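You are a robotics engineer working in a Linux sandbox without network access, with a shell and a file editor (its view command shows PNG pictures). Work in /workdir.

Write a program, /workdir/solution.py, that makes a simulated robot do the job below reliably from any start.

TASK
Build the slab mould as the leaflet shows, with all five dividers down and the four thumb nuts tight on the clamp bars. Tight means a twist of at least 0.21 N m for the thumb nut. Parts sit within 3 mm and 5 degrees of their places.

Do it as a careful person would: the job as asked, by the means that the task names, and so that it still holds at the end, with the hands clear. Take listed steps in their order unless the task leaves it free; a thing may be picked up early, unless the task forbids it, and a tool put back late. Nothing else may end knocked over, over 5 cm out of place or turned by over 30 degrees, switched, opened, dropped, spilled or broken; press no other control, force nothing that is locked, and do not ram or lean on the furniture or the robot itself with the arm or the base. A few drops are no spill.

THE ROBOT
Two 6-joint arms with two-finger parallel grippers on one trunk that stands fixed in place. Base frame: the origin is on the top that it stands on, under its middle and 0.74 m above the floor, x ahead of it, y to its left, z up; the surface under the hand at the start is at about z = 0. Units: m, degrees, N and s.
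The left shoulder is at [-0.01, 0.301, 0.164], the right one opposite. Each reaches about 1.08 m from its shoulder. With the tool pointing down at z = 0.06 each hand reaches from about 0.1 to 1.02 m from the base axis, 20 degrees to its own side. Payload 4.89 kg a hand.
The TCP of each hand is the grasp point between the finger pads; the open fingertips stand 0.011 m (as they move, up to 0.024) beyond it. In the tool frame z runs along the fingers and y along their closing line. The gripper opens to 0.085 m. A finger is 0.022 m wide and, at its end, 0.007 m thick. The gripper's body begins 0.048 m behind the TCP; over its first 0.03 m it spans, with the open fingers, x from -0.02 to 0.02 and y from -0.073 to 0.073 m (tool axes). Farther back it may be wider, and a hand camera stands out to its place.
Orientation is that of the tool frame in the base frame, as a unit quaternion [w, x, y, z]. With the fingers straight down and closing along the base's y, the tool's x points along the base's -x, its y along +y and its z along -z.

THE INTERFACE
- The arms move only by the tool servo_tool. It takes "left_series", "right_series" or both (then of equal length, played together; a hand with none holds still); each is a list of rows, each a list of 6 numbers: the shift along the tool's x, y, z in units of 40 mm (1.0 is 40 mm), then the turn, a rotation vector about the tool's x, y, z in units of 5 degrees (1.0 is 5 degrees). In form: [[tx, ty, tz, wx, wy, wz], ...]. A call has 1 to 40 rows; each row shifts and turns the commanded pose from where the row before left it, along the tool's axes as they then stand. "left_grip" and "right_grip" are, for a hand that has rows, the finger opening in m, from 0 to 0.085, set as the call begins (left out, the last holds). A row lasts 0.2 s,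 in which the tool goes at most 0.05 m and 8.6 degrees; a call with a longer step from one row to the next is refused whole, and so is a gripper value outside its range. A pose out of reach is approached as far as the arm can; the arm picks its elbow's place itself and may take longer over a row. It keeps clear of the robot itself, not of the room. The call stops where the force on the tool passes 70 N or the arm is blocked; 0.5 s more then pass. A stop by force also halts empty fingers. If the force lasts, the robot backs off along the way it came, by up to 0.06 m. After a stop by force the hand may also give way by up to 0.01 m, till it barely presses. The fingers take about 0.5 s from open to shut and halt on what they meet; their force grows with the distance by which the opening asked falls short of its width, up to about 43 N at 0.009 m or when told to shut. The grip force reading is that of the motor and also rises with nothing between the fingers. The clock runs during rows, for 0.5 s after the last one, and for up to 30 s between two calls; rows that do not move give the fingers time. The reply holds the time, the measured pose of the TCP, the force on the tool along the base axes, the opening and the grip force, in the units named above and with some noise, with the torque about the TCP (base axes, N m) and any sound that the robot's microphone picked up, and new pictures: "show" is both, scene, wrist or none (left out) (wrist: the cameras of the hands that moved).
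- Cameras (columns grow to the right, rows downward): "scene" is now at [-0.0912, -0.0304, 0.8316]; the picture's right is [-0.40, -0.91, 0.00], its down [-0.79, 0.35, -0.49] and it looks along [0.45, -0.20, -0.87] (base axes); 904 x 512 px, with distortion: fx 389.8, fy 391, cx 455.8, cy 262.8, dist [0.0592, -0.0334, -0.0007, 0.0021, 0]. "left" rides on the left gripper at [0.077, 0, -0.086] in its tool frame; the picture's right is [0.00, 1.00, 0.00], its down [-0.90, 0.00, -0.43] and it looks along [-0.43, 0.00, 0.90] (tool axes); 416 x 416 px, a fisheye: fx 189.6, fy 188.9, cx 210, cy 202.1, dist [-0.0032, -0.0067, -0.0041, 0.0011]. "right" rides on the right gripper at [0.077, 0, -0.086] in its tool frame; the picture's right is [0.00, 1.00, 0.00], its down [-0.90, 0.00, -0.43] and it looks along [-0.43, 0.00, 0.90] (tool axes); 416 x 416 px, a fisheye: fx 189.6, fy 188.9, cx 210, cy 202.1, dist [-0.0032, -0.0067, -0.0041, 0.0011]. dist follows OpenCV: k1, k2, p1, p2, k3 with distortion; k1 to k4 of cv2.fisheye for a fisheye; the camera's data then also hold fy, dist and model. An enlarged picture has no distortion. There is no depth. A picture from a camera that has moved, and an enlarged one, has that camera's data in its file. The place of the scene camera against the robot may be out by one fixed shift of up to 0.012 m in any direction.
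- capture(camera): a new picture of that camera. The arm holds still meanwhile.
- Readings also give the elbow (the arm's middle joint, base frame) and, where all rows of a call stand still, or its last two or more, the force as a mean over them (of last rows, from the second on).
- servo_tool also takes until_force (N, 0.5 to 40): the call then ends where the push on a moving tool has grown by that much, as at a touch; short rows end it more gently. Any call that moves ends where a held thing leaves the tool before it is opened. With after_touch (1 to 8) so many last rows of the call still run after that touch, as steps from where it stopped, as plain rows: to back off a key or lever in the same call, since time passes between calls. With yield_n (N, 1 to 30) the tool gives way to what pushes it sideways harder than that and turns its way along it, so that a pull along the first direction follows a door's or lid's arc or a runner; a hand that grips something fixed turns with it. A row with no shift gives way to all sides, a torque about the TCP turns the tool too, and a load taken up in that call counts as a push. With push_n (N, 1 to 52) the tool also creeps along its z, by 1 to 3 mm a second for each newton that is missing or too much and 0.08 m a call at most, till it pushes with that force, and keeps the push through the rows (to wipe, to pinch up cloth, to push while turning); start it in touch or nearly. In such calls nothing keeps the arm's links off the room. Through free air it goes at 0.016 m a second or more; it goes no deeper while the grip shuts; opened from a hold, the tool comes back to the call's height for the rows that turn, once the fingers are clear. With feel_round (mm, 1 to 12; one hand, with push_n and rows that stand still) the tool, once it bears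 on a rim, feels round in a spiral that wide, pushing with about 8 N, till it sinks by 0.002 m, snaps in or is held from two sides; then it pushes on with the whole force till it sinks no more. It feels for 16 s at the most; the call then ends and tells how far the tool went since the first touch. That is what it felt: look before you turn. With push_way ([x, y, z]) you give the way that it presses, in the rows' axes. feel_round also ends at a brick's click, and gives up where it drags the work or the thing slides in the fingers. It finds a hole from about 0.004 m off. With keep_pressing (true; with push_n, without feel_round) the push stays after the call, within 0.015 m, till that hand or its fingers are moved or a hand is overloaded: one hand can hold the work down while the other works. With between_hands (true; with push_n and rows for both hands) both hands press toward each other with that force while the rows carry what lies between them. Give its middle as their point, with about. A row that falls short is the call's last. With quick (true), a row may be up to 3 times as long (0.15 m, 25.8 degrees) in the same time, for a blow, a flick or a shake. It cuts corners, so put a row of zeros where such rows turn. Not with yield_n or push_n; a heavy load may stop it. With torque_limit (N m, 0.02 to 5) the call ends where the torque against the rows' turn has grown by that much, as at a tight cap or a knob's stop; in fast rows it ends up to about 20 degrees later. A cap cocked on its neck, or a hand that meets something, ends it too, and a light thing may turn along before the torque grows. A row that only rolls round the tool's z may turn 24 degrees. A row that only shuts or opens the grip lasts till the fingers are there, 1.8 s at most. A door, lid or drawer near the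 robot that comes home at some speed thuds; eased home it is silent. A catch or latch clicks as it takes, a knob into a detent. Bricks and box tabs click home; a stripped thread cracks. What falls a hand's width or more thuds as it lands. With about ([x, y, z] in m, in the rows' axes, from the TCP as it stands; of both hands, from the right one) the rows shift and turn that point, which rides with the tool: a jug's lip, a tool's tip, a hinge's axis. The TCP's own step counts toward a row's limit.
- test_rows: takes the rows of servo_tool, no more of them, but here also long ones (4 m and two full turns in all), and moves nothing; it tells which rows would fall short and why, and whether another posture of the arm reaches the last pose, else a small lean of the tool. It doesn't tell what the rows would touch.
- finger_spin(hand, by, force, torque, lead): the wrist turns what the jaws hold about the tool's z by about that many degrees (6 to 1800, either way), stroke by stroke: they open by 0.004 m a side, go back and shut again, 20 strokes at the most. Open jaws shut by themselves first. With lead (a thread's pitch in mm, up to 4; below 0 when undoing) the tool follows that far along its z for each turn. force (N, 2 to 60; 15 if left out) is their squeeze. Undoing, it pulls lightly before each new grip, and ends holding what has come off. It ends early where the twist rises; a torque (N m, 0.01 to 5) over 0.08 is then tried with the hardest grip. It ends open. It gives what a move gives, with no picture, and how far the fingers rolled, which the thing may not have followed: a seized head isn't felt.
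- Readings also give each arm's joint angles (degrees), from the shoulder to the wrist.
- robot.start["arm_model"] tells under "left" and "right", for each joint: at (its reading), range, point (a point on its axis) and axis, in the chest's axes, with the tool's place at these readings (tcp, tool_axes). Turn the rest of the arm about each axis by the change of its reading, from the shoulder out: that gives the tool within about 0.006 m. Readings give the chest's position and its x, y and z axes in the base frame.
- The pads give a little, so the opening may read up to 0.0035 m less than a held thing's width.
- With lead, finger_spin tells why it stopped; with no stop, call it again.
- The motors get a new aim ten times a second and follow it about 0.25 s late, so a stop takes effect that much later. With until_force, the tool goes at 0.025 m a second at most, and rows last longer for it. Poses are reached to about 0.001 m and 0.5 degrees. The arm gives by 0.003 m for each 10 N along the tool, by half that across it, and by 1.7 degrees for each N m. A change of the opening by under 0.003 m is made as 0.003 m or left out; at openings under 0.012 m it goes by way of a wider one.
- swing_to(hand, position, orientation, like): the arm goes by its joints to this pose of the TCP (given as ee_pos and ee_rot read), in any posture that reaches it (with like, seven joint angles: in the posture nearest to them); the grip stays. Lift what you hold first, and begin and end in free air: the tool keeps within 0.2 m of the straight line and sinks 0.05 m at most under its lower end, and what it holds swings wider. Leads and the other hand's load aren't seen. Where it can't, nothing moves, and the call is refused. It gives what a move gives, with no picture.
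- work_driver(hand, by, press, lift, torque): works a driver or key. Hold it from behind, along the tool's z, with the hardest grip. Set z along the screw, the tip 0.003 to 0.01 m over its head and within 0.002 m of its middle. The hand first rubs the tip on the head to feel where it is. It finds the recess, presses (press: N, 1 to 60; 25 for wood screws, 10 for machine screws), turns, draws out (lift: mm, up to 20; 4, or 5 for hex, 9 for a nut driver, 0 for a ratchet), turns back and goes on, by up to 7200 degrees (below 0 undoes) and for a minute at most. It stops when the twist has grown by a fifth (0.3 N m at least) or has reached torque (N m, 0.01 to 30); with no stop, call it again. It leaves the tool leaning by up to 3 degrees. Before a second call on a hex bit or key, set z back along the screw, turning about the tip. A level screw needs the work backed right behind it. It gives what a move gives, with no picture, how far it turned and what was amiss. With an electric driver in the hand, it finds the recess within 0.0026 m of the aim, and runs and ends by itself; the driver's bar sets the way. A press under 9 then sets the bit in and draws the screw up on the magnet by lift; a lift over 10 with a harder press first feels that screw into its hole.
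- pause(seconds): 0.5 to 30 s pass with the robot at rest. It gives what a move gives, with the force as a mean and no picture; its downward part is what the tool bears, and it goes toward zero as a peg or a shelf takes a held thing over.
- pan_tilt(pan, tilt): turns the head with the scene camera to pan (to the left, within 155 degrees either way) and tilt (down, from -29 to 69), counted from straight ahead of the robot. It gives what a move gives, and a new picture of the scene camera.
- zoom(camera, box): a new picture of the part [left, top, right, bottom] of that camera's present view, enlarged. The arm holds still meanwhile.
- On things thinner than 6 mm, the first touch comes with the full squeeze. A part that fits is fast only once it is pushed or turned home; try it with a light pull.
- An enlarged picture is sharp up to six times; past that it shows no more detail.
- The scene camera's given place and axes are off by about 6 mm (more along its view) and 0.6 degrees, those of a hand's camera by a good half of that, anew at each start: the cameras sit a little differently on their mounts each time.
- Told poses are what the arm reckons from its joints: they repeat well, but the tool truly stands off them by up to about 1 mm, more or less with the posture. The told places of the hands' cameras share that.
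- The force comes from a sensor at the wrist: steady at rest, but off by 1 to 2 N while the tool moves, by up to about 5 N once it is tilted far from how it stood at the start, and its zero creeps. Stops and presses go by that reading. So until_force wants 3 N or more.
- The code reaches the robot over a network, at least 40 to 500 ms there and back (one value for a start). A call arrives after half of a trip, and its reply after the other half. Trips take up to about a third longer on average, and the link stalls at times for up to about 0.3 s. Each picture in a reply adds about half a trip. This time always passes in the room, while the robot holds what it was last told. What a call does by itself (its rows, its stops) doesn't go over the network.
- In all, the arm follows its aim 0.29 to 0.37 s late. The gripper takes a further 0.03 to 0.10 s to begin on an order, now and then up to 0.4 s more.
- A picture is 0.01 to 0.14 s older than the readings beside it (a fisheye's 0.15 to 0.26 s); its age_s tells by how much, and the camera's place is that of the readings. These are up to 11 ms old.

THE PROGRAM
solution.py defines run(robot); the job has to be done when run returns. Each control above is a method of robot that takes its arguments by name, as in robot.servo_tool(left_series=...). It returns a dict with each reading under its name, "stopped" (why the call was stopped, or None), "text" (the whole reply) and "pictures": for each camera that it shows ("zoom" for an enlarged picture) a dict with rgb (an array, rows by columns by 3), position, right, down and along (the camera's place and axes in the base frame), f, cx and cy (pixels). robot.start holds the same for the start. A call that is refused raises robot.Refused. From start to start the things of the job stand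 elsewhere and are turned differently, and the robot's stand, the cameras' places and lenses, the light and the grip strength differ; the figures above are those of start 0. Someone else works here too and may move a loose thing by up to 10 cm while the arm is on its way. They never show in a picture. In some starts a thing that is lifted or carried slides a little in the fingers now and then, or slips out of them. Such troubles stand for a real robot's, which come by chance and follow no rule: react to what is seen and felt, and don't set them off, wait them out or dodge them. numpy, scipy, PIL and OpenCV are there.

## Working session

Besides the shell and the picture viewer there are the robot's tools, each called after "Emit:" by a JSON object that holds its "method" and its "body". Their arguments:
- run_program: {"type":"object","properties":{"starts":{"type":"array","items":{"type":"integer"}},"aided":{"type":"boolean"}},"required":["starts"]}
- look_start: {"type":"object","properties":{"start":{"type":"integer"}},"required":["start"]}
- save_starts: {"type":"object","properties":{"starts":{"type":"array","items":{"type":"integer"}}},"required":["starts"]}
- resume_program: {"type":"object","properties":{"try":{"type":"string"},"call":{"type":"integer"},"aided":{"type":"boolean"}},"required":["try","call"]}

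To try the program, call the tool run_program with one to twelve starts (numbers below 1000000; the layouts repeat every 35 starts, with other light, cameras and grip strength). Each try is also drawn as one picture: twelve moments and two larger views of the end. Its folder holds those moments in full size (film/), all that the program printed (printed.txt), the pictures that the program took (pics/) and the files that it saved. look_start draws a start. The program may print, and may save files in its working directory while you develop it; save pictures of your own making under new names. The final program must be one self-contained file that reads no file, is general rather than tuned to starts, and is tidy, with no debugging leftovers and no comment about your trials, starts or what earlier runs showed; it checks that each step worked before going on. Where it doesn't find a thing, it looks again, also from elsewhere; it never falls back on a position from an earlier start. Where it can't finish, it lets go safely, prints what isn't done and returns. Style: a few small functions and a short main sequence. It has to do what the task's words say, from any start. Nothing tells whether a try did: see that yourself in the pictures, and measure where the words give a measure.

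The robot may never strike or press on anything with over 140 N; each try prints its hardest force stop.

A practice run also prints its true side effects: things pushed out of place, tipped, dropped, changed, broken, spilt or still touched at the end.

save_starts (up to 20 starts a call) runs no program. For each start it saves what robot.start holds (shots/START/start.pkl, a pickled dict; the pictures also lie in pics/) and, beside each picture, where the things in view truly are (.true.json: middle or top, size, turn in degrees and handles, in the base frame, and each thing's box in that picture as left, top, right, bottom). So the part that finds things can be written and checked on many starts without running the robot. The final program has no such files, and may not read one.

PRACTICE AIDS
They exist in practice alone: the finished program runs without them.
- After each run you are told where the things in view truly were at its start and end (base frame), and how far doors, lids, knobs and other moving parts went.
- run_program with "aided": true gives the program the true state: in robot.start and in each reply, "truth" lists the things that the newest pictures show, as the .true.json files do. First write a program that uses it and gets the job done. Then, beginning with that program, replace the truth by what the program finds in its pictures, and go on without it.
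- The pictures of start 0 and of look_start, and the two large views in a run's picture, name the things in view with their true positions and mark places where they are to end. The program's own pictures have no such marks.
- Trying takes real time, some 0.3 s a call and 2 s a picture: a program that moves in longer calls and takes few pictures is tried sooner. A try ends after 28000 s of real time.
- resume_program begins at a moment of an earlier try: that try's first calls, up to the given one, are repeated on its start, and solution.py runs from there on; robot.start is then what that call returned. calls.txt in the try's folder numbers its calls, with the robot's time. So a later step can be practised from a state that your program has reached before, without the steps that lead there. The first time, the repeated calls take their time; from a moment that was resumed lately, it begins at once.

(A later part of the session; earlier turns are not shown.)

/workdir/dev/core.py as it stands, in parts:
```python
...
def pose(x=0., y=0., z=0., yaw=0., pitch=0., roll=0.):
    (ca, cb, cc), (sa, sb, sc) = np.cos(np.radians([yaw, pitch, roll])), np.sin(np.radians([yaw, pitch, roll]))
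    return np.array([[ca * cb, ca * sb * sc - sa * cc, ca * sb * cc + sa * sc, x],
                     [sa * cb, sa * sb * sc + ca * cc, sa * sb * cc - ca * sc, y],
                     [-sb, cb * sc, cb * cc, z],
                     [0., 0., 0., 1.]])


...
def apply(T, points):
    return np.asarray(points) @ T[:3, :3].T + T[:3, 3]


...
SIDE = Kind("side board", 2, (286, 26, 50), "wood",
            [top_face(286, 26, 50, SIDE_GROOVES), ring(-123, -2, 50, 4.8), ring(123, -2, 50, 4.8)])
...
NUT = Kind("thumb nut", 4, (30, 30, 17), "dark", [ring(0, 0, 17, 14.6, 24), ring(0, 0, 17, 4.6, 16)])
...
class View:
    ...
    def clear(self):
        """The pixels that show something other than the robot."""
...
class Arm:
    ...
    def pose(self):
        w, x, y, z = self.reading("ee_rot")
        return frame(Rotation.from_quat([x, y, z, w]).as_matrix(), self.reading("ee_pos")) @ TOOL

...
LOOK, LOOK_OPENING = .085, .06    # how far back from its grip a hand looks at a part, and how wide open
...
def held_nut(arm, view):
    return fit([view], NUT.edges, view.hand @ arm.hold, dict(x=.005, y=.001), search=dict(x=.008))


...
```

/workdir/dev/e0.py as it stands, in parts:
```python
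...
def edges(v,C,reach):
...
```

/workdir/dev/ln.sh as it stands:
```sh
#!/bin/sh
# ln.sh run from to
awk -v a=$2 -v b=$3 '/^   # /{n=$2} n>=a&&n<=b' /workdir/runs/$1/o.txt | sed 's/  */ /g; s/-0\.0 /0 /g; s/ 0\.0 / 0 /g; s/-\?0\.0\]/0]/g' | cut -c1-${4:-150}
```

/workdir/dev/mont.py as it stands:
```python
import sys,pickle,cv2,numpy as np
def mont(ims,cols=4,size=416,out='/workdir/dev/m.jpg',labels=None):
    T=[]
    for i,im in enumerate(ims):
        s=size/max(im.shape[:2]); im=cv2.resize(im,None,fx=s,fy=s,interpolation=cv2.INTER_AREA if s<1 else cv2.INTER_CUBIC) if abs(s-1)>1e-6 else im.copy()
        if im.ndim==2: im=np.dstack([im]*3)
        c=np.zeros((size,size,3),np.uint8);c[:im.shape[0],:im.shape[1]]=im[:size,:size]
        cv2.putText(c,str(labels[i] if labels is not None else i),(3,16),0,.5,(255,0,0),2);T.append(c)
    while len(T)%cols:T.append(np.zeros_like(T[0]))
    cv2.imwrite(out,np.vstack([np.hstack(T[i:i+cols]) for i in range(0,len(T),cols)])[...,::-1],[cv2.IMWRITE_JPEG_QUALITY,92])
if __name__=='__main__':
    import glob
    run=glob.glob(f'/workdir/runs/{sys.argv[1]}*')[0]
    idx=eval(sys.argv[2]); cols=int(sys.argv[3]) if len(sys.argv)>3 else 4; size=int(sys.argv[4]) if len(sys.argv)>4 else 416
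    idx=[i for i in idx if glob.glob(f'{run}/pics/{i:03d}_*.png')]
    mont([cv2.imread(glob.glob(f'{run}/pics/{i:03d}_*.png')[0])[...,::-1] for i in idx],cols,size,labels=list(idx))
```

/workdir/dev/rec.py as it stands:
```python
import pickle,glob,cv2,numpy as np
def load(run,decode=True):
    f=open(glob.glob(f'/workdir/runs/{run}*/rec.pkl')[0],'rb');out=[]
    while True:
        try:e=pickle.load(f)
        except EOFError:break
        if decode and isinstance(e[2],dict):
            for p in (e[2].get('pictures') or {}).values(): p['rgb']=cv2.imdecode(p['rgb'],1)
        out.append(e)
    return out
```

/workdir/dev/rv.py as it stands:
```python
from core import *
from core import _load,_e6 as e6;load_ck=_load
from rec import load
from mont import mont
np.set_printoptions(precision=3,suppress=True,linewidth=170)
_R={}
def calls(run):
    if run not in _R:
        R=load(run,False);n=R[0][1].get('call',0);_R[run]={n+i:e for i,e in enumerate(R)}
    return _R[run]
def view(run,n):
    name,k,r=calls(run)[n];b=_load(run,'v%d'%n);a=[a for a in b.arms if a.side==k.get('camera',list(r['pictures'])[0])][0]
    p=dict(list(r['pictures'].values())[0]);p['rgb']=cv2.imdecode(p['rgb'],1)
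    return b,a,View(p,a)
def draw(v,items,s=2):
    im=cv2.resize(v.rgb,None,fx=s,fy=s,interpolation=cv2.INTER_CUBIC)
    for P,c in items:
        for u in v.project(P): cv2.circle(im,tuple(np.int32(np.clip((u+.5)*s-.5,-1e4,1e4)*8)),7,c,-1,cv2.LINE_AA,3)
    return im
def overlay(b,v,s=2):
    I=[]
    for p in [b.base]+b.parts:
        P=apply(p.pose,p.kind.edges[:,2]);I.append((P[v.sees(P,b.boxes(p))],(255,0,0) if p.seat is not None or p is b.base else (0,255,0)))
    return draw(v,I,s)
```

```bash
cd /workdir; dev/ln.sh 041_start19 484 495 | cut -c1-150; dev/ln.sh 041_start17 363 371 | cut -c1-150;dev/ln.sh 041_start29 33 39 | cut -c1-150; cd dev; cat > t1.py <<'E'
from rv import *
ims=[]
for run,ns in (('041_start19',(491,495)),('041_start17',(364,367,370)),('041_start29',(35,38)),('041_start96',(65,))):
  for n in ns:
    try:
        b,a,v=view(run,n);ims.append(overlay(b,v))
    except Exception as e: print(run,n,e)
mont(ims,4,500)
E
python3 t1.py
```

```text
 # 484 t1164 R 17 grip=0.06 [214.0 362.1 112.6 | 45.1 0 -0.1] F -0.7 0.5 0.2 M -0.08 -0.12 0.02 w60.8 
 # 485 t1166 R 1 LOOK [214.4 361.8 112.7 | 45.1 0 0] F -0.63 0.48 0.15 M -0.08 -0.1 0.02 w60.8 
 confirm thumb nut[213.4 363.8 0 | 0 0.0 0] 0.97
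> take grip 0.9 right thumb nut[213.4 363.8 0 | 0 0.0 0] hand[0.0 0 29.0 | 45.0 0 0] o44
 # 486 t1167 R 2 grip=0.044 [213.2 364.1 67.4 | 45.1 0 0] F -0.8 0.8 0 M -0.12 -0.11 0.02 w44.4 
 # 487 t1170 R 1 until_force=6 [213.3 364.0 27.7 | 45.1 -0.1 0] F -0.2 0.6 -0.2 M -0.1 -0.04 0.02 w44.4 
 # 488 t1170 R 1 LOOK [213.3 363.9 27.6 | 45.1 0 0] F -0.4 0.55 0.03 M -0.1 -0.06 0.02 w44.4 
 confirm thumb nut[213.3 364.4 0 | 0 0.0 0] 0.93
 # 489 t1172 R 1 grip=0.0 [213.3 364.0 27.7 | 45.1 0 0] F -0.39 0.44 0.2 M -0.1 -0.06 0.03 w27.6 
 # 490 t1174 R 1 LOOK [213.3 364.0 27.7 | 45.1 0 0] F -0.41 0.39 0.2 M -0.05 -0.12 0.03 w27.6 
 # 491 t1178 R 2 until_force=12 [213.2 363.4 112.7 | 45.1 -0.1 0] F -0.3 0.3 -1.0 M -0.04 -0.05 -0.01 w27.6 
> build_in plan 1.3 slot3 turn340 grip 0.9 right thumb nut[213.3 364.4 0 | 0 0.0 0] hand[0.0 0 29.0 | 45.0 0 0] o44
 # 492 t1179 L 2 [8.1 124.2 380.1 | -79.9 0.1 0.1] F 1.3 0.3 -0.5 M -0.05 0.2 0 w60.4 
 # 493 t1182 R 9 [229.6 63.3 151.5 | 68.7 0.1 0.1] F -0.6 1.0 -0.3 M -0.16 -0.07 0.01 w27.6 
 # 494 t1183 R 1 [266.6 48.8 134.9 | 68.7 0.1 0.1] F -0.7 0.7 -0.8 M -0.12 -0.11 0.03 w27.6 
 # 495 t1184 R 1 LOOK [266.5 48.8 134.8 | 68.7 0.1 0.1] F -0.72 0.5 -0.59 M -0.09 -0.09 0.02 w27.6 
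!! TROUBLE the thumb nut is not in the fingers as it was
> back_off
 # 363 t614 R 9 grip=0.06 [475.0 -399.9 113.9 | -15.1 0.4 0.1] F -0.7 0.3 0.7 M -0.06 -0.1 0 w60.0 
 # 364 t615 R 1 LOOK [474.9 -399.6 113.7 | -15.1 0.2 0.1] F -0.8 0.35 0.69 M -0.04 -0.12 0.01 w60.0 
 confirm thumb nut[474.7 -400.3 0 | 0 0.0 0] 0.97
> take grip 0.1 right thumb nut[474.7 -400.3 0 | 0 0.0 0] hand[0.0 0 29.0 | -15.0 0 0] o44
 # 365 t616 R 2 grip=0.044 [475.0 -399.7 67.9 | -15.1 0.2 0.1] F -0.8 -0.1 0.4 M 0.01 -0.12 0 w44.0 
 # 366 t619 R 1 until_force=6 [475.6 -399.9 28.7 | -15.1 0.1 0.1] F -0.8 0.1 0.6 M -0.02 -0.1 -0.01 w44.0 
 # 367 t620 R 1 LOOK [475.4 -399.9 28.6 | -15.1 0.2 0.1] F -0.64 0.19 0.49 M 0 -0.06 -0.02 w44.0 
 confirm thumb nut[474.7 -400.3 0 | 0 0.0 0] 0.17
!! TROUBLE a thumb nut has moved
> back_off
 # 368 t626 R 3 until_force=15 [475.1 -399.3 150.3 | -15.1 0.1 0.1] F -1.0 -0.2 0.5 M 0.03 -0.13 -0.02 w44.0 
===== thumb nut call 368 t 625.9 cpu 58
> inspect grip 0.1 right thumb nut[474.7 -400.3 0 | 0 0.0 0] hand[0.0 0 29.0 | -15.0 0 0] o44
 # 369 t628 R 2 grip=0.06 [475.0 -399.5 113.6 | -15.1 0.2 0.1] F -0.6 -0.3 0.6 M 0.04 -0.08 -0.01 w60.0 
 # 370 t629 R 1 LOOK [475.1 -399.5 113.5 | -15.1 0.2 0.1] F -0.56 -0.27 0.41 M 0.04 -0.07 -0.01 w60.0 
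 confirm thumb nut[493.4 -479.2 0 | 0 0.0 0] 1.00
!! TROUBLE no grip on a thumb nut
> back_off
 # 371 t632 R 1 until_force=15 [475.0 -399.2 150.0 | -15.1 0.1 0.1] F -0.5 -0.5 -0.6 M 0.06 -0.07 0 w60.0 
===== thumb nut call 371 t 631.5 cpu 59
> inspect grip 0.1 right thumb nut[485.9 85.4 0 | 0 0.0 0] hand[0.0 0 29.0 | 45.0 0 0] o44
 # 33 t69 L 1 LOOK [319.1 12.5 219.2 | 27.5 -0.2 -0.3] F 0.38 -0.36 -0.01 M 0.03 0.02 -0.01 w85.0 
 mount [4.6 1.0 5.3 | 0.1 0.4 0] [292.4 -23.5 0 | 1.2 0 0]
 room [604.1 -18.9 130.0 | -1.0 30.0 0] [699.1 -20.6 130.0 | -1.0 -8.7 0] [1242.0 0 0.0 | 0 0.0 0] [742.0 1176.5 178.0 | 0 0.0 0] [0.0 -1092.2 0 | 0 0
 base [292.4 -23.5 0 | 1.2 0 0] clutter 2505
 stock side board [318.8 132.3 0 | 1.9 0 0] [309.6 201.8 0 | 172.2 0 0]
 stock end board [327.3 258.9 0 | 1.9 0 0] [216.5 316.2 0 | -173.0 0 0]
 stock long divider [383.1 -243.5 6.0 | -20.8 0 0] [372.6 -268.5 6.0 | -20.7 0 0]
 stock cross divider [359.1 -305.4 6.0 | -20.9 0 0] [348.3 -336.4 6.0 | -20.9 0 0] [335.8 -367.1 6.0 | -21.0 0 0]
 stock clamp bar [391.0 -460.4 0 | 7.7 0 0] [424.2 -531.6 0 | 2.6 0 0]
 stock thumb nut [352.5 340.5 0 | 0 0.0 0] [180.2 -193.4 0 | 0 0.0 0] [477.5 286.2 0 | 0 0.0 0] [546.0 -269.1 0 | 0 0.0 0]
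===== side board call 33 t 69.3 cpu 36
> inspect grip 0.1 left side board[309.6 201.8 0 | 172.2 0 0] hand[0.0 0 53.0 | 180.0 0 0] o40
 # 34 t99 L 6 grip=0.06 [310.2 202.6 138.0 | -7.5 -0.1 -0.1] F 0.1 0.1 0.2 M -0.01 0.04 -0.01 w60.5 
 # 35 t100 L 1 LOOK [310.2 202.5 138.1 | -7.5 -0.1 0] F 0.13 -0.03 -0.13 M -0.01 0.04 -0.01 w60.5 
 confirm end board[216.8 316.9 0 | -173.0 0 0] 1.00
 confirm thumb nut[351.9 340.1 0 | 0 0.0 0] 0.88
 confirm side board[310.4 202.6 0 | 172.3 0 0] 0.99
> take grip 0.1 left side board[310.4 202.6 0 | 172.3 0 0] hand[0.0 0 53.0 | 180.0 0 0] o40
 # 36 t102 L 2 grip=0.04 [310.4 203.1 92.9 | -7.9 0 0] F 0.3 0 -0.3 M 0 0.05 -0.01 w40.6 
 # 37 t104 L 1 until_force=6 [311.1 203.4 72.0 | -7.9 0 0] F 0.5 0 1.1 M 0.05 0.02 -0.02 w40.6 STOP touch 
 # 38 t106 L 1 LOOK [311.0 203.4 72.0 | -7.9 -0.1 0] F 0.21 -0.01 0.71 M -0.01 0.02 -0.02 w40.6 
!! TROUBLE the fingers met something beside a side board
> back_off
 # 39 t110 L 2 until_force=15 [310.4 203.0 149.8 | -7.9 -0.1 0] F 0.4 0.2 -0.4 M -0.04 0.08 -0.02 w40.6 
===== side board call 39 t 109.7 cpu 37
> inspect grip 0.2 left side board[318.8 132.3 0 | 1.9 0 0] hand[0.0 0 53.0 | 0 0.0 0] o40
041_start19 491 Ran out of input
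```

View /workdir/dev/m.jpg

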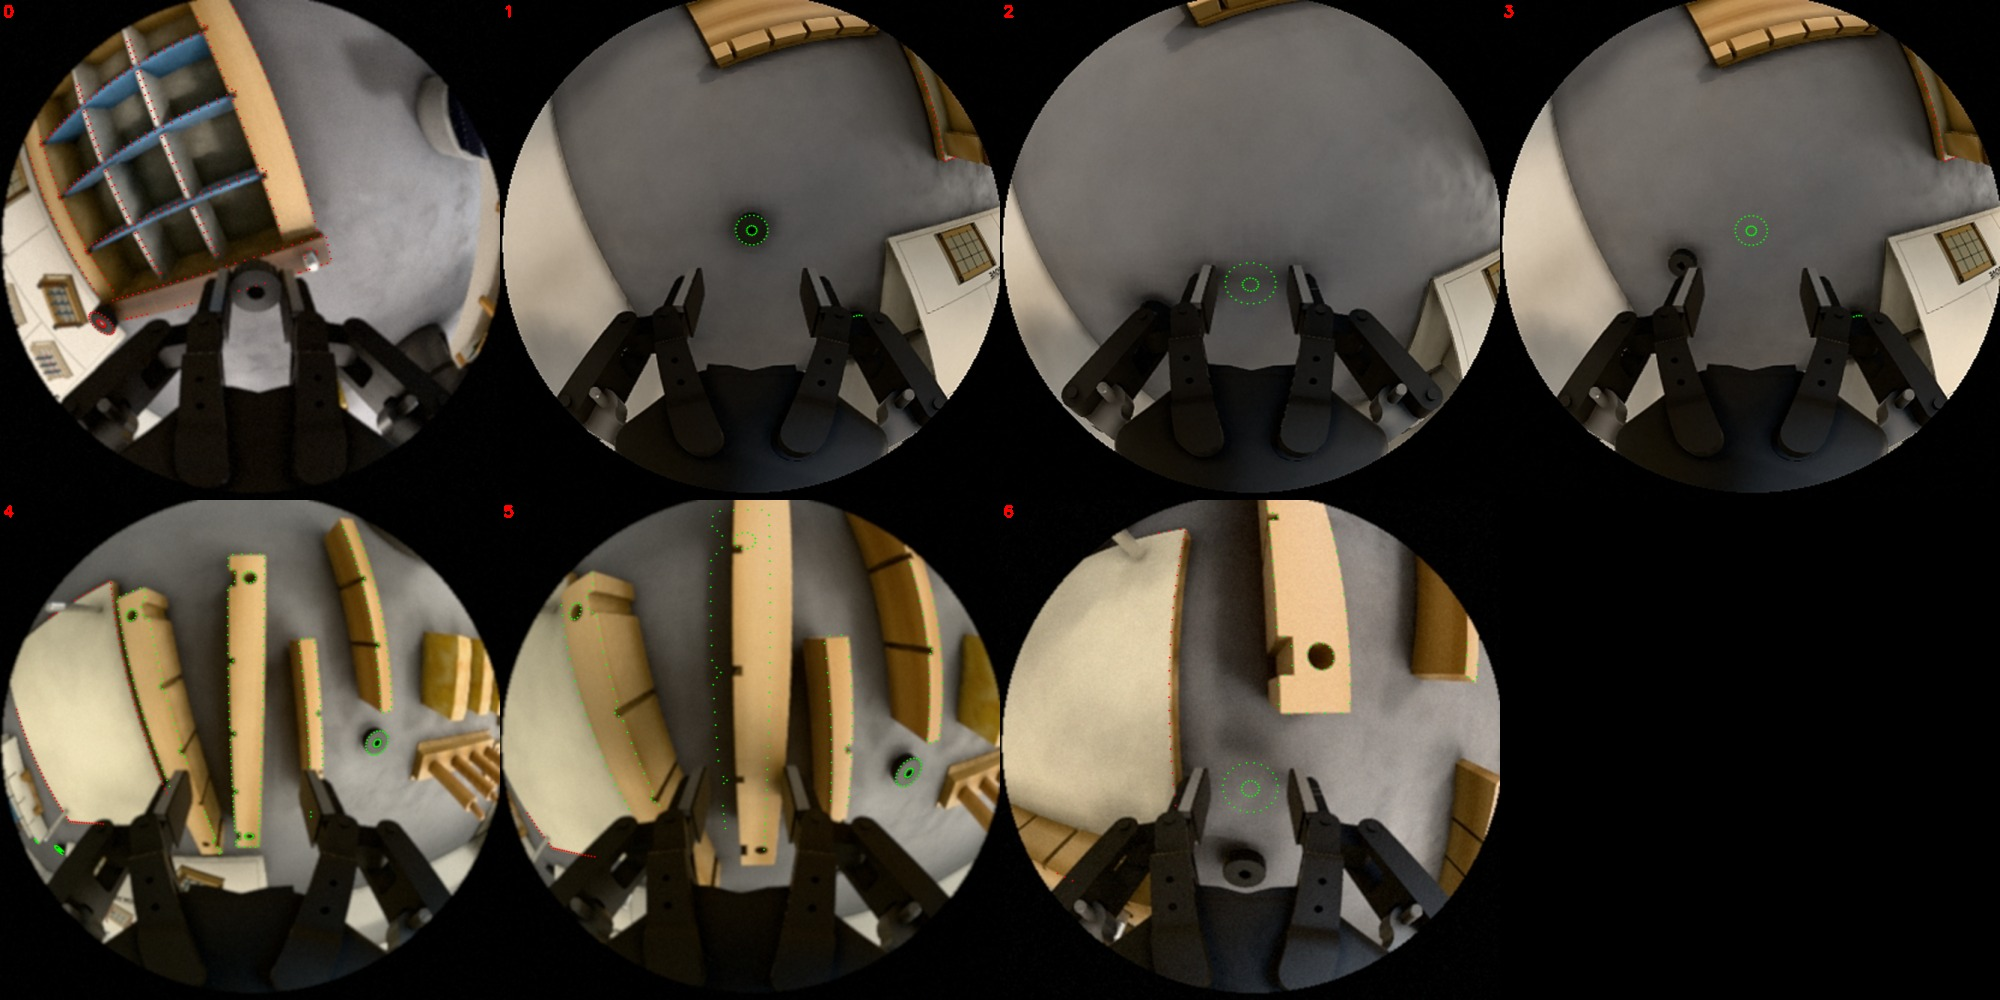

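```bash
cd /workdir; dev/ln.sh 041_start19 507 538 | grep -E "hold|LOOK|TROUBLE|err" | cut -c1-120; dev/ln.sh 041_start96 95 109 | cut -c1-150; cd dev; cat > t1.py <<'E'
from rv import *
ims=[]
for run,ns in (('041_start19',(490,495,509,514,528,533)),):
  for n in ns:
    try:
        b,a,v=view(run,n)
        if not a.held: a.hold=pose(z=-.0277)
        T,s=held_nut(a,v);print(n,e6(a.hold),e6(inv(v.hand)@T),s)
        im=draw(v,[(apply(T,NUT.edges[:,2]),(0,255,0))],6);ims.append(im[6*200:6*290,6*168:6*258])
    except Exception as e: print(run,n,e)
for n in (103,108):
    b,a,v=view('041_start96',n)
    ims.append(draw(v,[(apply(v.hand@a.hold,SIDE.edges[:,2]),(0,255,0))] if a.held else []))
mont(ims,4,500)
E
python3 t1.py
```

```text
 # 508 t1206 R 1 LOOK [250.7 149.1 29.2 | 60.1 0.1 -0.1] F -0.7 0.51 -0.28 M -0.05 -0.05 0.02 w44.0 
 # 510 t1208 R 1 LOOK [250.6 149.1 29.1 | 60.1 0.1 -0.1] F -0.71 0.43 -0.33 M -0.09 -0.09 0.01 w27.6 
 # 514 t1216 R 1 LOOK [266.2 48.7 137.3 | 68.6 0.1 -0.2] F -1.06 0.54 -0.26 M -0.1 -0.18 0.03 w27.6 
!! TROUBLE the thumb nut is not in the fingers as it was
 # 519 t1227 R 1 LOOK [249.9 150.0 25.0 | 60.0 0 -0.3] F -0.72 0.7 0.27 M -0.11 -0.1 0.03 w27.6 
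 # 524 t1233 R 1 LOOK [250.4 150.3 114.4 | 59.9 0 -0.3] F -0.5 0.73 0.06 M -0.08 -0.07 0.01 w60.8 
 # 527 t1238 R 1 LOOK [250.9 150.3 29.1 | 59.9 0 -0.3] F -0.73 0.85 -0.05 M -0.16 -0.11 0.02 w44.8 
 # 529 t1241 R 1 LOOK [250.9 150.3 29.1 | 59.9 0 -0.3] F -0.74 0.78 0.02 M -0.14 -0.04 0.01 w27.6 
 # 533 t1249 R 1 LOOK [266.8 49.1 137.4 | 69.1 0.3 0] F -1.3 0.96 -0.57 M -0.19 -0.19 0.02 w27.6 
 hold [0.4 0.2 -29.1 | 0 0.0 0] 1.00
 err [-2.3 -39.7 11.3 | 0.2 0.4 0.1]
 # 535 t1251 R 1 LOOK [230.1 65.4 126.1 | 69.0 -0.3 0.2] F -0.5 0.9 -0.49 M -0.14 -0.08 0.02 w27.6 
 err [-0.1 0.5 0 | 0.2 -0.1 0.2]
 # 537 t1254 R 1 LOOK [230.9 65.5 114.5 | 69.0 -0.2 0.3] F -0.83 0.83 0.58 M -0.1 -0.13 0 w27.6 
 # 95 t218 L 1 LOOK [417.5 -427.2 153.6 | -91.5 -11.5 0] F 0.31 -0.14 -0.19 M 0.05 0.08 -0.01 w59.5 
 mould 0.85 [316.8 -449.0 0 | 88.9 0 0] s0(0.8 -0.8 -0.2)
===== side board call 95 t 218.5 cpu 49
> inspect grip 1.5 left side board[116.0 -257.1 0 | -177.9 0 0] hand[-56.0 0 53.0 | 0 0.0 0] o40
 # 96 t221 R 2 [8.6 -123.8 380.5 | 80.0 0.2 -0.3] F -0.7 -0.2 -0.2 M 0.04 -0.07 -0.01 w60.1 
 # 97 t225 L 12 grip=0.06 [171.1 -255.6 139.5 | -177.8 -0.1 -0.3] F 0.2 0.3 0.5 M -0.04 0.03 0.01 w59.5 
 # 98 t226 L 1 LOOK [171.2 -255.6 139.3 | -177.7 -0.1 -0.3] F 0.08 0.09 0.52 M -0.01 0.03 0 w59.5 
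 confirm end board[148.8 -146.0 0 | -12.9 0 0] 1.00
 confirm thumb nut[347.7 -201.1 0 | 30.0 0 0] 1.00
 confirm side board[114.4 -257.8 0 | -177.9 0 0] 1.00
> take grip 1.5 left side board[114.4 -257.8 0 | -177.9 0 0] hand[-56.0 0 53.0 | 0 0.0 0] o40
 # 99 t228 L 2 grip=0.04 [170.5 -255.7 92.2 | -177.7 0.3 0] F 0 0.5 0.4 M -0.05 0.03 0.02 w39.7 
 # 100 t231 L 1 until_force=6 [170.7 -255.9 52.7 | -177.7 0.3 0] F 0.2 0.2 0.4 M -0.01 0.05 0.01 w39.7 
 # 101 t232 L 1 LOOK [170.7 -255.8 52.6 | -177.7 0.3 0] F 0.05 0.3 0.37 M -0.02 0 0.01 w39.7 
 confirm side board[114.0 -258.1 0 | -177.8 0 0] 0.98
 # 102 t233 L 1 grip=0.0 [170.7 -255.8 52.7 | -177.7 0.3 0] F 0.07 0.23 0.73 M 0.01 0.07 0 w26.0 
 # 103 t234 L 1 LOOK [170.7 -255.8 52.7 | -177.7 0.3 0] F 0.08 0.11 0.62 M 0.01 0.08 0.02 w26.0 
 # 104 t239 L 2 until_force=12 [170.6 -255.9 137.5 | -177.7 0.5 0] F 0.1 0 -2.8 M 0.01 -0.08 -0.01 w26.0 
> build_in plan 2.6 slot1 turn0 grip 1.5 left side board[114.0 -258.1 0 | -177.8 0 0] hand[-56.0 0 53.0 | 0 0.0 0] o40
 # 105 t242 R 8 [8.4 -123.0 620.8 | 79.9 0.1 -0.2] F -0.8 -0.8 -0.1 M 0.11 -0.11 -0.02 w60.1 
 # 106 t248 L 24 [220.9 -389.7 177.8 | -91.2 -0.2 0.2] F 0.1 0.2 -1.9 M 0.07 0.02 0.01 w26.0 
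 # 107 t249 L 1 [261.0 -391.2 161.4 | -91.1 -0.4 0.1] F -0.8 -0.3 -1.4 M 0.07 -0.05 -0.01 w26.0 
 # 108 t250 L 1 LOOK [261.0 -390.9 161.2 | -91.0 -0.3 0.2] F -0.69 -0.01 -0.58 M -0.06 0.05 -0.06 w26.0 
!! TROUBLE the side board is not in the fingers as it was
> back_off
 # 109 t251 L 1 until_force=15 [260.8 -390.5 176.8 | -91.0 0 0.3] F -0.2 -0.1 -2.1 M 0.12 -0.01 0 w26.0 
===== side board call 109 t 251.3 cpu 53
> put_aside grip 1.5 left side board[114.0 -258.1 0 | -177.8 0 0] hand[-56.0 0 53.0 | 0 0.0 0] o40
> set_down grip 1.5 left side board[259.9 -447.0 38.3 | -91.1 0 0] hand[-56.0 0 53.0 | 0 0.0 0] o40 [150.0 -250.0 0 | 180.0 0 0]
490 [0.0 0.0 -27.7 | 0.0 0.0 0.0] [0.4 0.3 -27.7 | 0.0 0.0 -0.0] 1.0
495 [0.3 0.3 -27.6 | 0.0 0.0 -0.0] [-1.6 0.3 -27.6 | 0.0 0.0 -0.0] 0.9655172413793104
041_start19 509 Ran out of input
514 [1.1 0.4 -29.2 | 0.0 0.0 0.0] [4.4 0.2 -29.2 | -0.0 0.0 0.0] 1.0
041_start19 528 Ran out of input
533 [0.2 0.2 -29.1 | -0.0 0.0 -0.0] [0.4 0.2 -29.1 | 0.0 0.0 0.0] 1.0
```

View /workdir/dev/m.jpg

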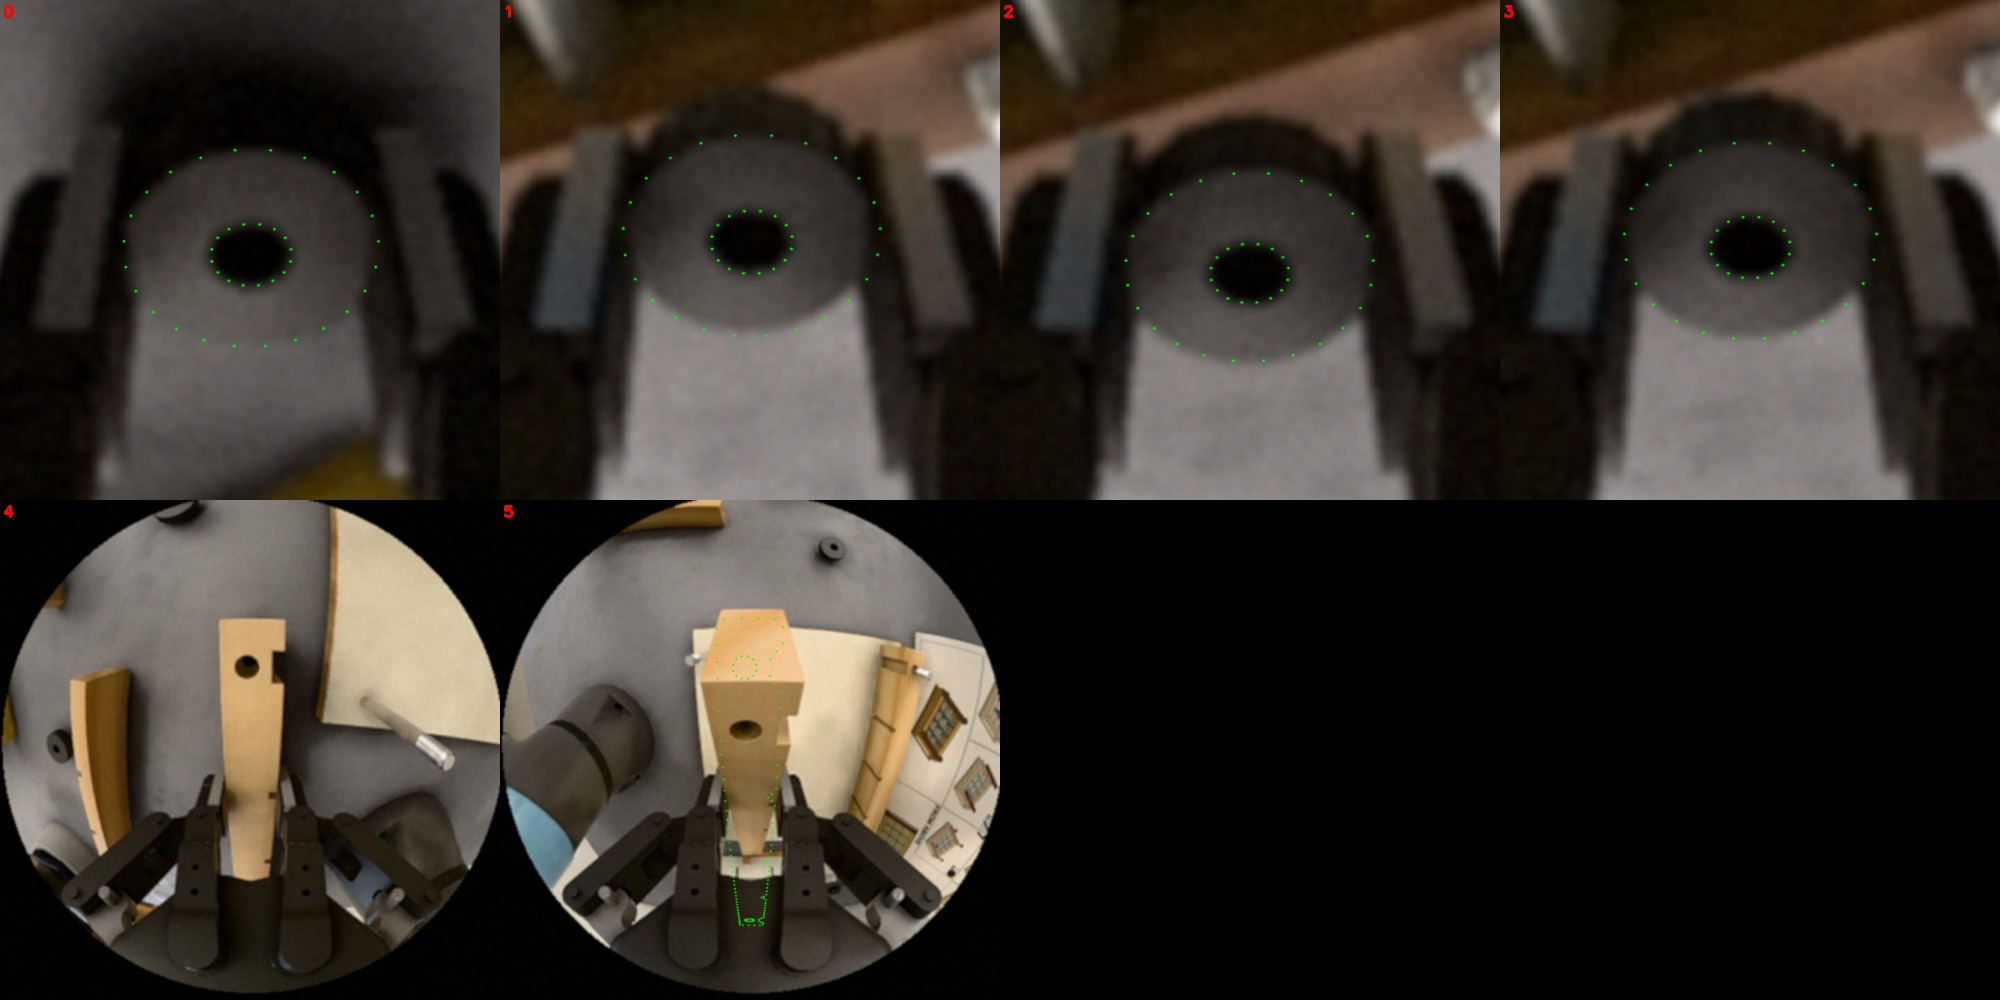

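```bash
cd /workdir; for f in runs/0[234]*/o.txt; do awk -v f=$f '/^> build_in.*side board/{split($0,a,"hand\\[");h=a[2];on=1;next} on&&/hold \[|TROUBLE/{ if (h !~ /^-?[0-9]\.[0-9] /) print f,h,$0;on=0}' $f; done | cut -c6-170; cd dev; cat > t1.py <<'E'
from rv import *
C=calls('041_start96')
for n in range(102,117):
    r=C[n][2];print(n,r['time_s'],r['left_wrist_force'],r['left_moment'],r['left_finger_force'],r['left_ee_pos'],r['stopped'],r['right_joint angles'])
E
python3 t1.py; ls ../runs/041_start96/film
```

```text
026_start27/o.txt 59.5 0.0 54.4 | 0.0 12.0 0.0] o40       hold [-44.8 -0.1 -71.1 | 0.0 -14.5 -0.0] 0.88
034_start20/o.txt -75.0 0.0 53.0 | 0.0 0.0 0.0] o40       hold [77.1 0.2 -54.3 | 0.1 0.0 0.0] 1.00
036_start38/o.txt -29.0 0.0 53.0 | 180.0 0.0 0.0] o40       hold [-29.4 0.1 -53.9 | 179.9 0.0 0.0] 0.92
036_start67/o.txt 39.0 0.0 55.2 | 0.0 36.0 0.0] o40       hold [-0.2 0.2 -68.5 | 0.1 -36.0 -0.0] 0.93
041_start29/o.txt -29.0 0.0 53.0 | 180.0 0.0 0.0] o33       hold [-29.4 -0.0 -53.2 | 179.9 0.0 0.0] 0.61
041_start96/o.txt -56.0 0.0 53.0 | 0.0 0.0 0.0] o40 !! TROUBLE the side board is not in the fingers as it was
102 233.3 [0.0, 0.4, 0.8] [0.01, 0.07, 0.0] 21.6 [0.1707, -0.2558, 0.0527] None [73.6, -29.8, 0.0, 106.5, 76.5, 90.2, -6.3]
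103 234.4 [0.2, 0.1, 0.5] [0.01, 0.08, 0.02] 21.4 [0.1707, -0.2558, 0.0527] None [73.6, -29.8, 0.0, 106.5, 76.5, 90.2, -6.3]
104 238.7 [0.1, 0.0, -2.8] [0.01, -0.08, -0.01] 21.7 [0.1706, -0.2559, 0.1375] None [73.6, -29.8, 0.0, 106.5, 76.5, 90.2, -6.3]
105 241.8 [0.1, -0.1, -2.9] [0.02, -0.08, -0.01] 21.6 [0.1706, -0.2558, 0.1373] None [73.7, -13.2, 0.0, 56.5, 43.1, 90.3, -6.2]
106 247.5 [0.1, 0.2, -1.9] [0.07, 0.02, 0.01] 21.5 [0.2209, -0.3897, 0.1778] None [73.7, -13.3, 0.0, 56.6, 43.1, 90.2, -6.2]
107 248.7 [-0.8, -0.3, -1.4] [0.07, -0.05, -0.01] 21.6 [0.261, -0.3912, 0.1614] None [73.7, -13.2, 0.0, 56.6, 43.1, 90.2, -6.2]
108 249.7 [-0.6, 0.0, -0.6] [-0.06, 0.05, -0.06] 21.6 [0.261, -0.3909, 0.1612] None [73.7, -13.3, 0.0, 56.6, 43.1, 90.2, -6.2]
109 251.3 [-0.2, -0.1, -2.1] [0.12, -0.01, 0.0] 22.2 [0.2608, -0.3905, 0.1768] None [73.7, -13.3, 0.0, 56.6, 43.1, 90.2, -6.2]
110 260.2 [0.1, 0.3, -2.3] [-0.03, -0.06, 0.01] 21.6 [0.2054, -0.2504, 0.1772] None [73.7, -13.3, 0.0, 56.6, 43.1, 90.2, -6.2]
111 261.4 [0.6, 0.4, -0.6] [-0.03, 0.15, 0.01] 21.7 [0.2058, -0.2504, 0.1027] None [73.7, -13.3, 0.0, 56.6, 43.1, 90.2, -6.2]
112 264.5 [0.0, 0.1, 0.7] [-0.06, 0.09, -0.03] 21.8 [0.206, -0.2503, 0.055] stopped in row 2 (left hand): the force on the tool changed by as much as was asked; the commanded pose now lies on the row's line, as far along as the tool got [73.7, -13.3, 0.0, 56.6, 43.1, 90.2, -6.2]
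113 265.6 [0.2, 0.1, 0.5] [-0.04, 0.06, 0.0] 21.7 [0.206, -0.2503, 0.055] None [73.7, -13.3, 0.0, 56.6, 43.1, 90.2, -6.2]
114 266.9 [0.0, 0.2, 0.5] [-0.01, 0.02, 0.01] 0.0 [0.206, -0.2503, 0.0549] None [73.7, -13.3, 0.0, 56.6, 43.1, 90.2, -6.2]
115 268.0 [0.3, -0.1, -0.2] [0.03, 0.07, 0.0] 0.1 [0.2057, -0.2499, 0.1001] None [73.7, -13.3, 0.0, 56.6, 43.1, 90.2, -6.2]
116 269.7 [0.2, 0.4, -0.4] [-0.05, 0.05, 0.01] 0.1 [0.2057, -0.25, 0.1395] None [73.7, -13.3, 0.0, 56.6, 43.1, 90.2, -6.2]
00_0s.png
01_43s.png
02_123s.png
03_175s.png
04_248s.png
05_391s.png
06_588s.png
07_961s.png
08_1125s.png
09_1433s.png
10_1828s.png
11_2048s.png
```

```bash
cd /workdir; for f in runs/041*/o.txt runs/037*/o.txt; do awk -v f=$f '/^ +# /{n=$2} /^> build_in/{k=$10} /hold \[/{ if ($NF<0.8) print f,n,k,$0}' $f; done | cut -c6-170; cd dev; cat > t1.py <<'E'
from rv import *
import glob,rv
for d in sorted(glob.glob('/workdir/runs/041_*')+glob.glob('/workdir/runs/037_*')):
    run=d.split('/')[-1];C=calls(run)
    print(run[9:],*[max(e[2].get(s+'_finger_force',0) for e in C.values() if isinstance(e[2],dict)) for s in('left','right')],end=' | ');rv._R.clear()
E
python3 t1.py
```

```text
041_start17/o.txt 101 end       hold [1.0 0.3 -51.1 | -0.0 0.0 0.0] 0.77
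041_start17/o.txt 343 clamp       hold [56.9 0.2 -27.8 | 0.0 0.0 0.0] 0.62
041_start18/o.txt 444 thumb       hold [0.3 0.7 -27.7 | 0.0 0.0 0.0] 0.72
041_start24/o.txt 97 end       hold [-0.1 0.0 -54.5 | 0.0 0.0 0.0] 0.71
041_start24/o.txt 123 end       hold [-1.0 -0.1 -52.5 | -180.0 0.0 0.0] 0.57
041_start24/o.txt 499 thumb       hold [1.2 0.2 -28.1 | -0.0 0.0 -0.0] 0.79
041_start24/o.txt 518 thumb       hold [0.7 -0.1 -29.0 | 0.0 0.0 -0.0] 0.77
041_start28/o.txt 97 end       hold [0.5 0.8 -53.3 | -180.0 0.0 0.0] 0.61
041_start28/o.txt 125 end       hold [0.4 0.7 -52.8 | -0.0 0.0 -0.0] 0.73
041_start29/o.txt 50 side       hold [0.2 0.1 -53.1 | -0.1 0.0 0.0] 0.79
041_start29/o.txt 79 side       hold [-29.4 -0.0 -53.2 | 179.9 0.0 0.0] 0.61
041_start29/o.txt 135 end       hold [-28.4 0.1 -53.3 | 0.1 0.0 -0.0] 0.76
041_start29/o.txt 483 thumb       hold [0.7 0.4 -28.8 | 0.0 0.0 -0.0] 0.69
041_start29/o.txt 510 thumb       hold [-0.4 0.1 -29.0 | 0.0 0.0 0.0] 0.72
041_start30/o.txt 442 thumb       hold [1.3 0.4 -29.2 | 0.0 0.0 0.0] 0.74
041_start30/o.txt 697 thumb       hold [-0.4 0.0 -29.6 | -0.0 0.0 -0.0] 0.71
041_start30/o.txt 717 thumb       hold [-0.3 0.1 -30.2 | 0.0 0.0 -0.0] 0.68
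041_start60/o.txt 124 end       hold [-27.8 0.2 -53.2 | 0.2 0.0 0.0] 0.55
041_start91/o.txt 136 end       hold [-28.3 -0.3 -54.1 | -179.9 0.0 0.0] 0.74
041_start96/o.txt 184 end       hold [16.4 0.1 -53.7 | -0.3 -24.0 0.1] 0.79
037_start44/o.txt 101 side       hold [-0.4 -0.1 -60.7 | 0.1 0.0 0.0] 0.73
037_start44/o.txt 1020 cross       hold [1.8 0.6 -47.5 | -0.0 0.0 -0.0] 0.60
037_start44/o.txt 1044 clamp       hold [1.1 0.3 -28.2 | -0.3 0.0 0.0] 0.71
037_start50/o.txt 118 end       hold [-0.6 0.4 -54.0 | -0.2 0.0 0.0] 0.73
037_start56/o.txt 198 side       hold [0.1 0.2 -58.8 | -0.3 0.0 0.0] 0.66
037_start56/o.txt 284 long       hold [0.1 0.2 -46.3 | -0.1 0.0 0.0] 0.79
037_start61/o.txt 165 end       hold [1.3 0.3 -51.3 | -179.8 0.0 0.0] 0.75
037_start61/o.txt 511 clamp       hold [0.7 0.3 -28.7 | 0.1 0.0 0.0] 0.69
037_start69/o.txt 806 end       hold [0.2 -0.0 -56.8 | -0.2 0.0 0.0] 0.71
037_start70/o.txt 333 clamp       hold [0.1 1.2 -26.8 | 0.1 0.0 -0.0] 0.66
037_start70/o.txt 362 clamp       hold [-0.0 1.0 -27.2 | 0.1 0.0 0.0] 0.69
102 44.6 44.5 | 44 28.4 28.6 | 49 32.5 32.6 | 50 40.4 40.4 | 56 42.6 42.4 | 58 31.5 31.7 | 61 42.8 42.5 | 69 41.7 41.4 | 70 20.9 20.4 | 80 44.3 44.4 | 17 33.7 33.6 | 18 44.2 44.4 | 19 29.3 29.4 | 24 32.7 32.4 | 28 43.4 43.6 | 29 36.3 36.3 | 30 39.1 38.8 | 31 36.5 36.5 | 33 40.4 40.6 | 60 21.5 21.6 | 91 36.3 36.3 | 96 22.4 22.5 | 
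```

```bash
cd /workdir/dev; cat > t6.py <<'E'
from rv import *
import re,glob,rv,pickle
out=[];ims=[];L=[]
for d in sorted(glob.glob('/workdir/runs/041_*')+glob.glob('/workdir/runs/037_*')):
    run=d.split('/')[-1];ns=[];on=None
    for l in open(d+'/o.txt'):
        if l.startswith('> build_in'): on=1
        elif l[0] in '>=': on=None
        m=re.match(r'\s+# (\d+) t.*LOOK',l)
        if m and on: ns.append(int(m[1]));on=None
    for n in ns:
        b,a,v=view(run,n);k=a.held.kind
        if k.foot: continue
        T,s=(held_nut if k is NUT else held_solid)(a,v);out.append((k.name,s))
        if s<.75:
            print(run,n,k.name,'%.2f'%s,e6(inv(v.hand@a.hold)@T))
            im=draw(v,[(apply(T,k.edges[:,2]),(0,255,0))],2);ims.append(im[:700,166:666]);L.append('%s %d %.2f'%(run[9:],n,s))
    rv._R.clear()
for k in set(k for k,s in out): print(k,np.percentile([s for q,s in out if q==k],[0,5,10,25,50]))
mont(ims,5,400,labels=L)
E
time python3 t6.py
```

```text
037_start61 119 side board 0.20 [-0.2 -0.5 0.0 | -0.0 0.0 0.0]
041_start18 444 thumb nut 0.72 [-0.2 0.5 0.0 | 0.0 0.0 -0.0]
041_start29 483 thumb nut 0.69 [0.1 0.5 0.0 | 0.0 0.0 0.0]
041_start29 510 thumb nut 0.72 [-0.5 -0.0 0.0 | 0.0 0.0 0.0]
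041_start30 442 thumb nut 0.74 [0.3 -0.1 0.0 | 0.0 0.0 0.0]
041_start30 697 thumb nut 0.71 [-0.4 -0.4 0.0 | -0.0 0.0 -0.0]
041_start30 717 thumb nut 0.68 [-0.2 -0.1 0.0 | 0.0 0.0 0.0]
041_start96 108 side board 0.17 [1.1 -0.2 0.0 | 0.1 0.0 0.0]
end board [0.865 0.884 0.922 0.971 0.971]
clamp bar [0.8   0.887 0.906 0.934 0.965]
side board [0.167 0.908 0.918 0.947 0.974]
thumb nut [0.676 0.73  0.8   0.846 0.943]
real	0m7.678s
user	0m6.271s
sys	0m1.523s
```

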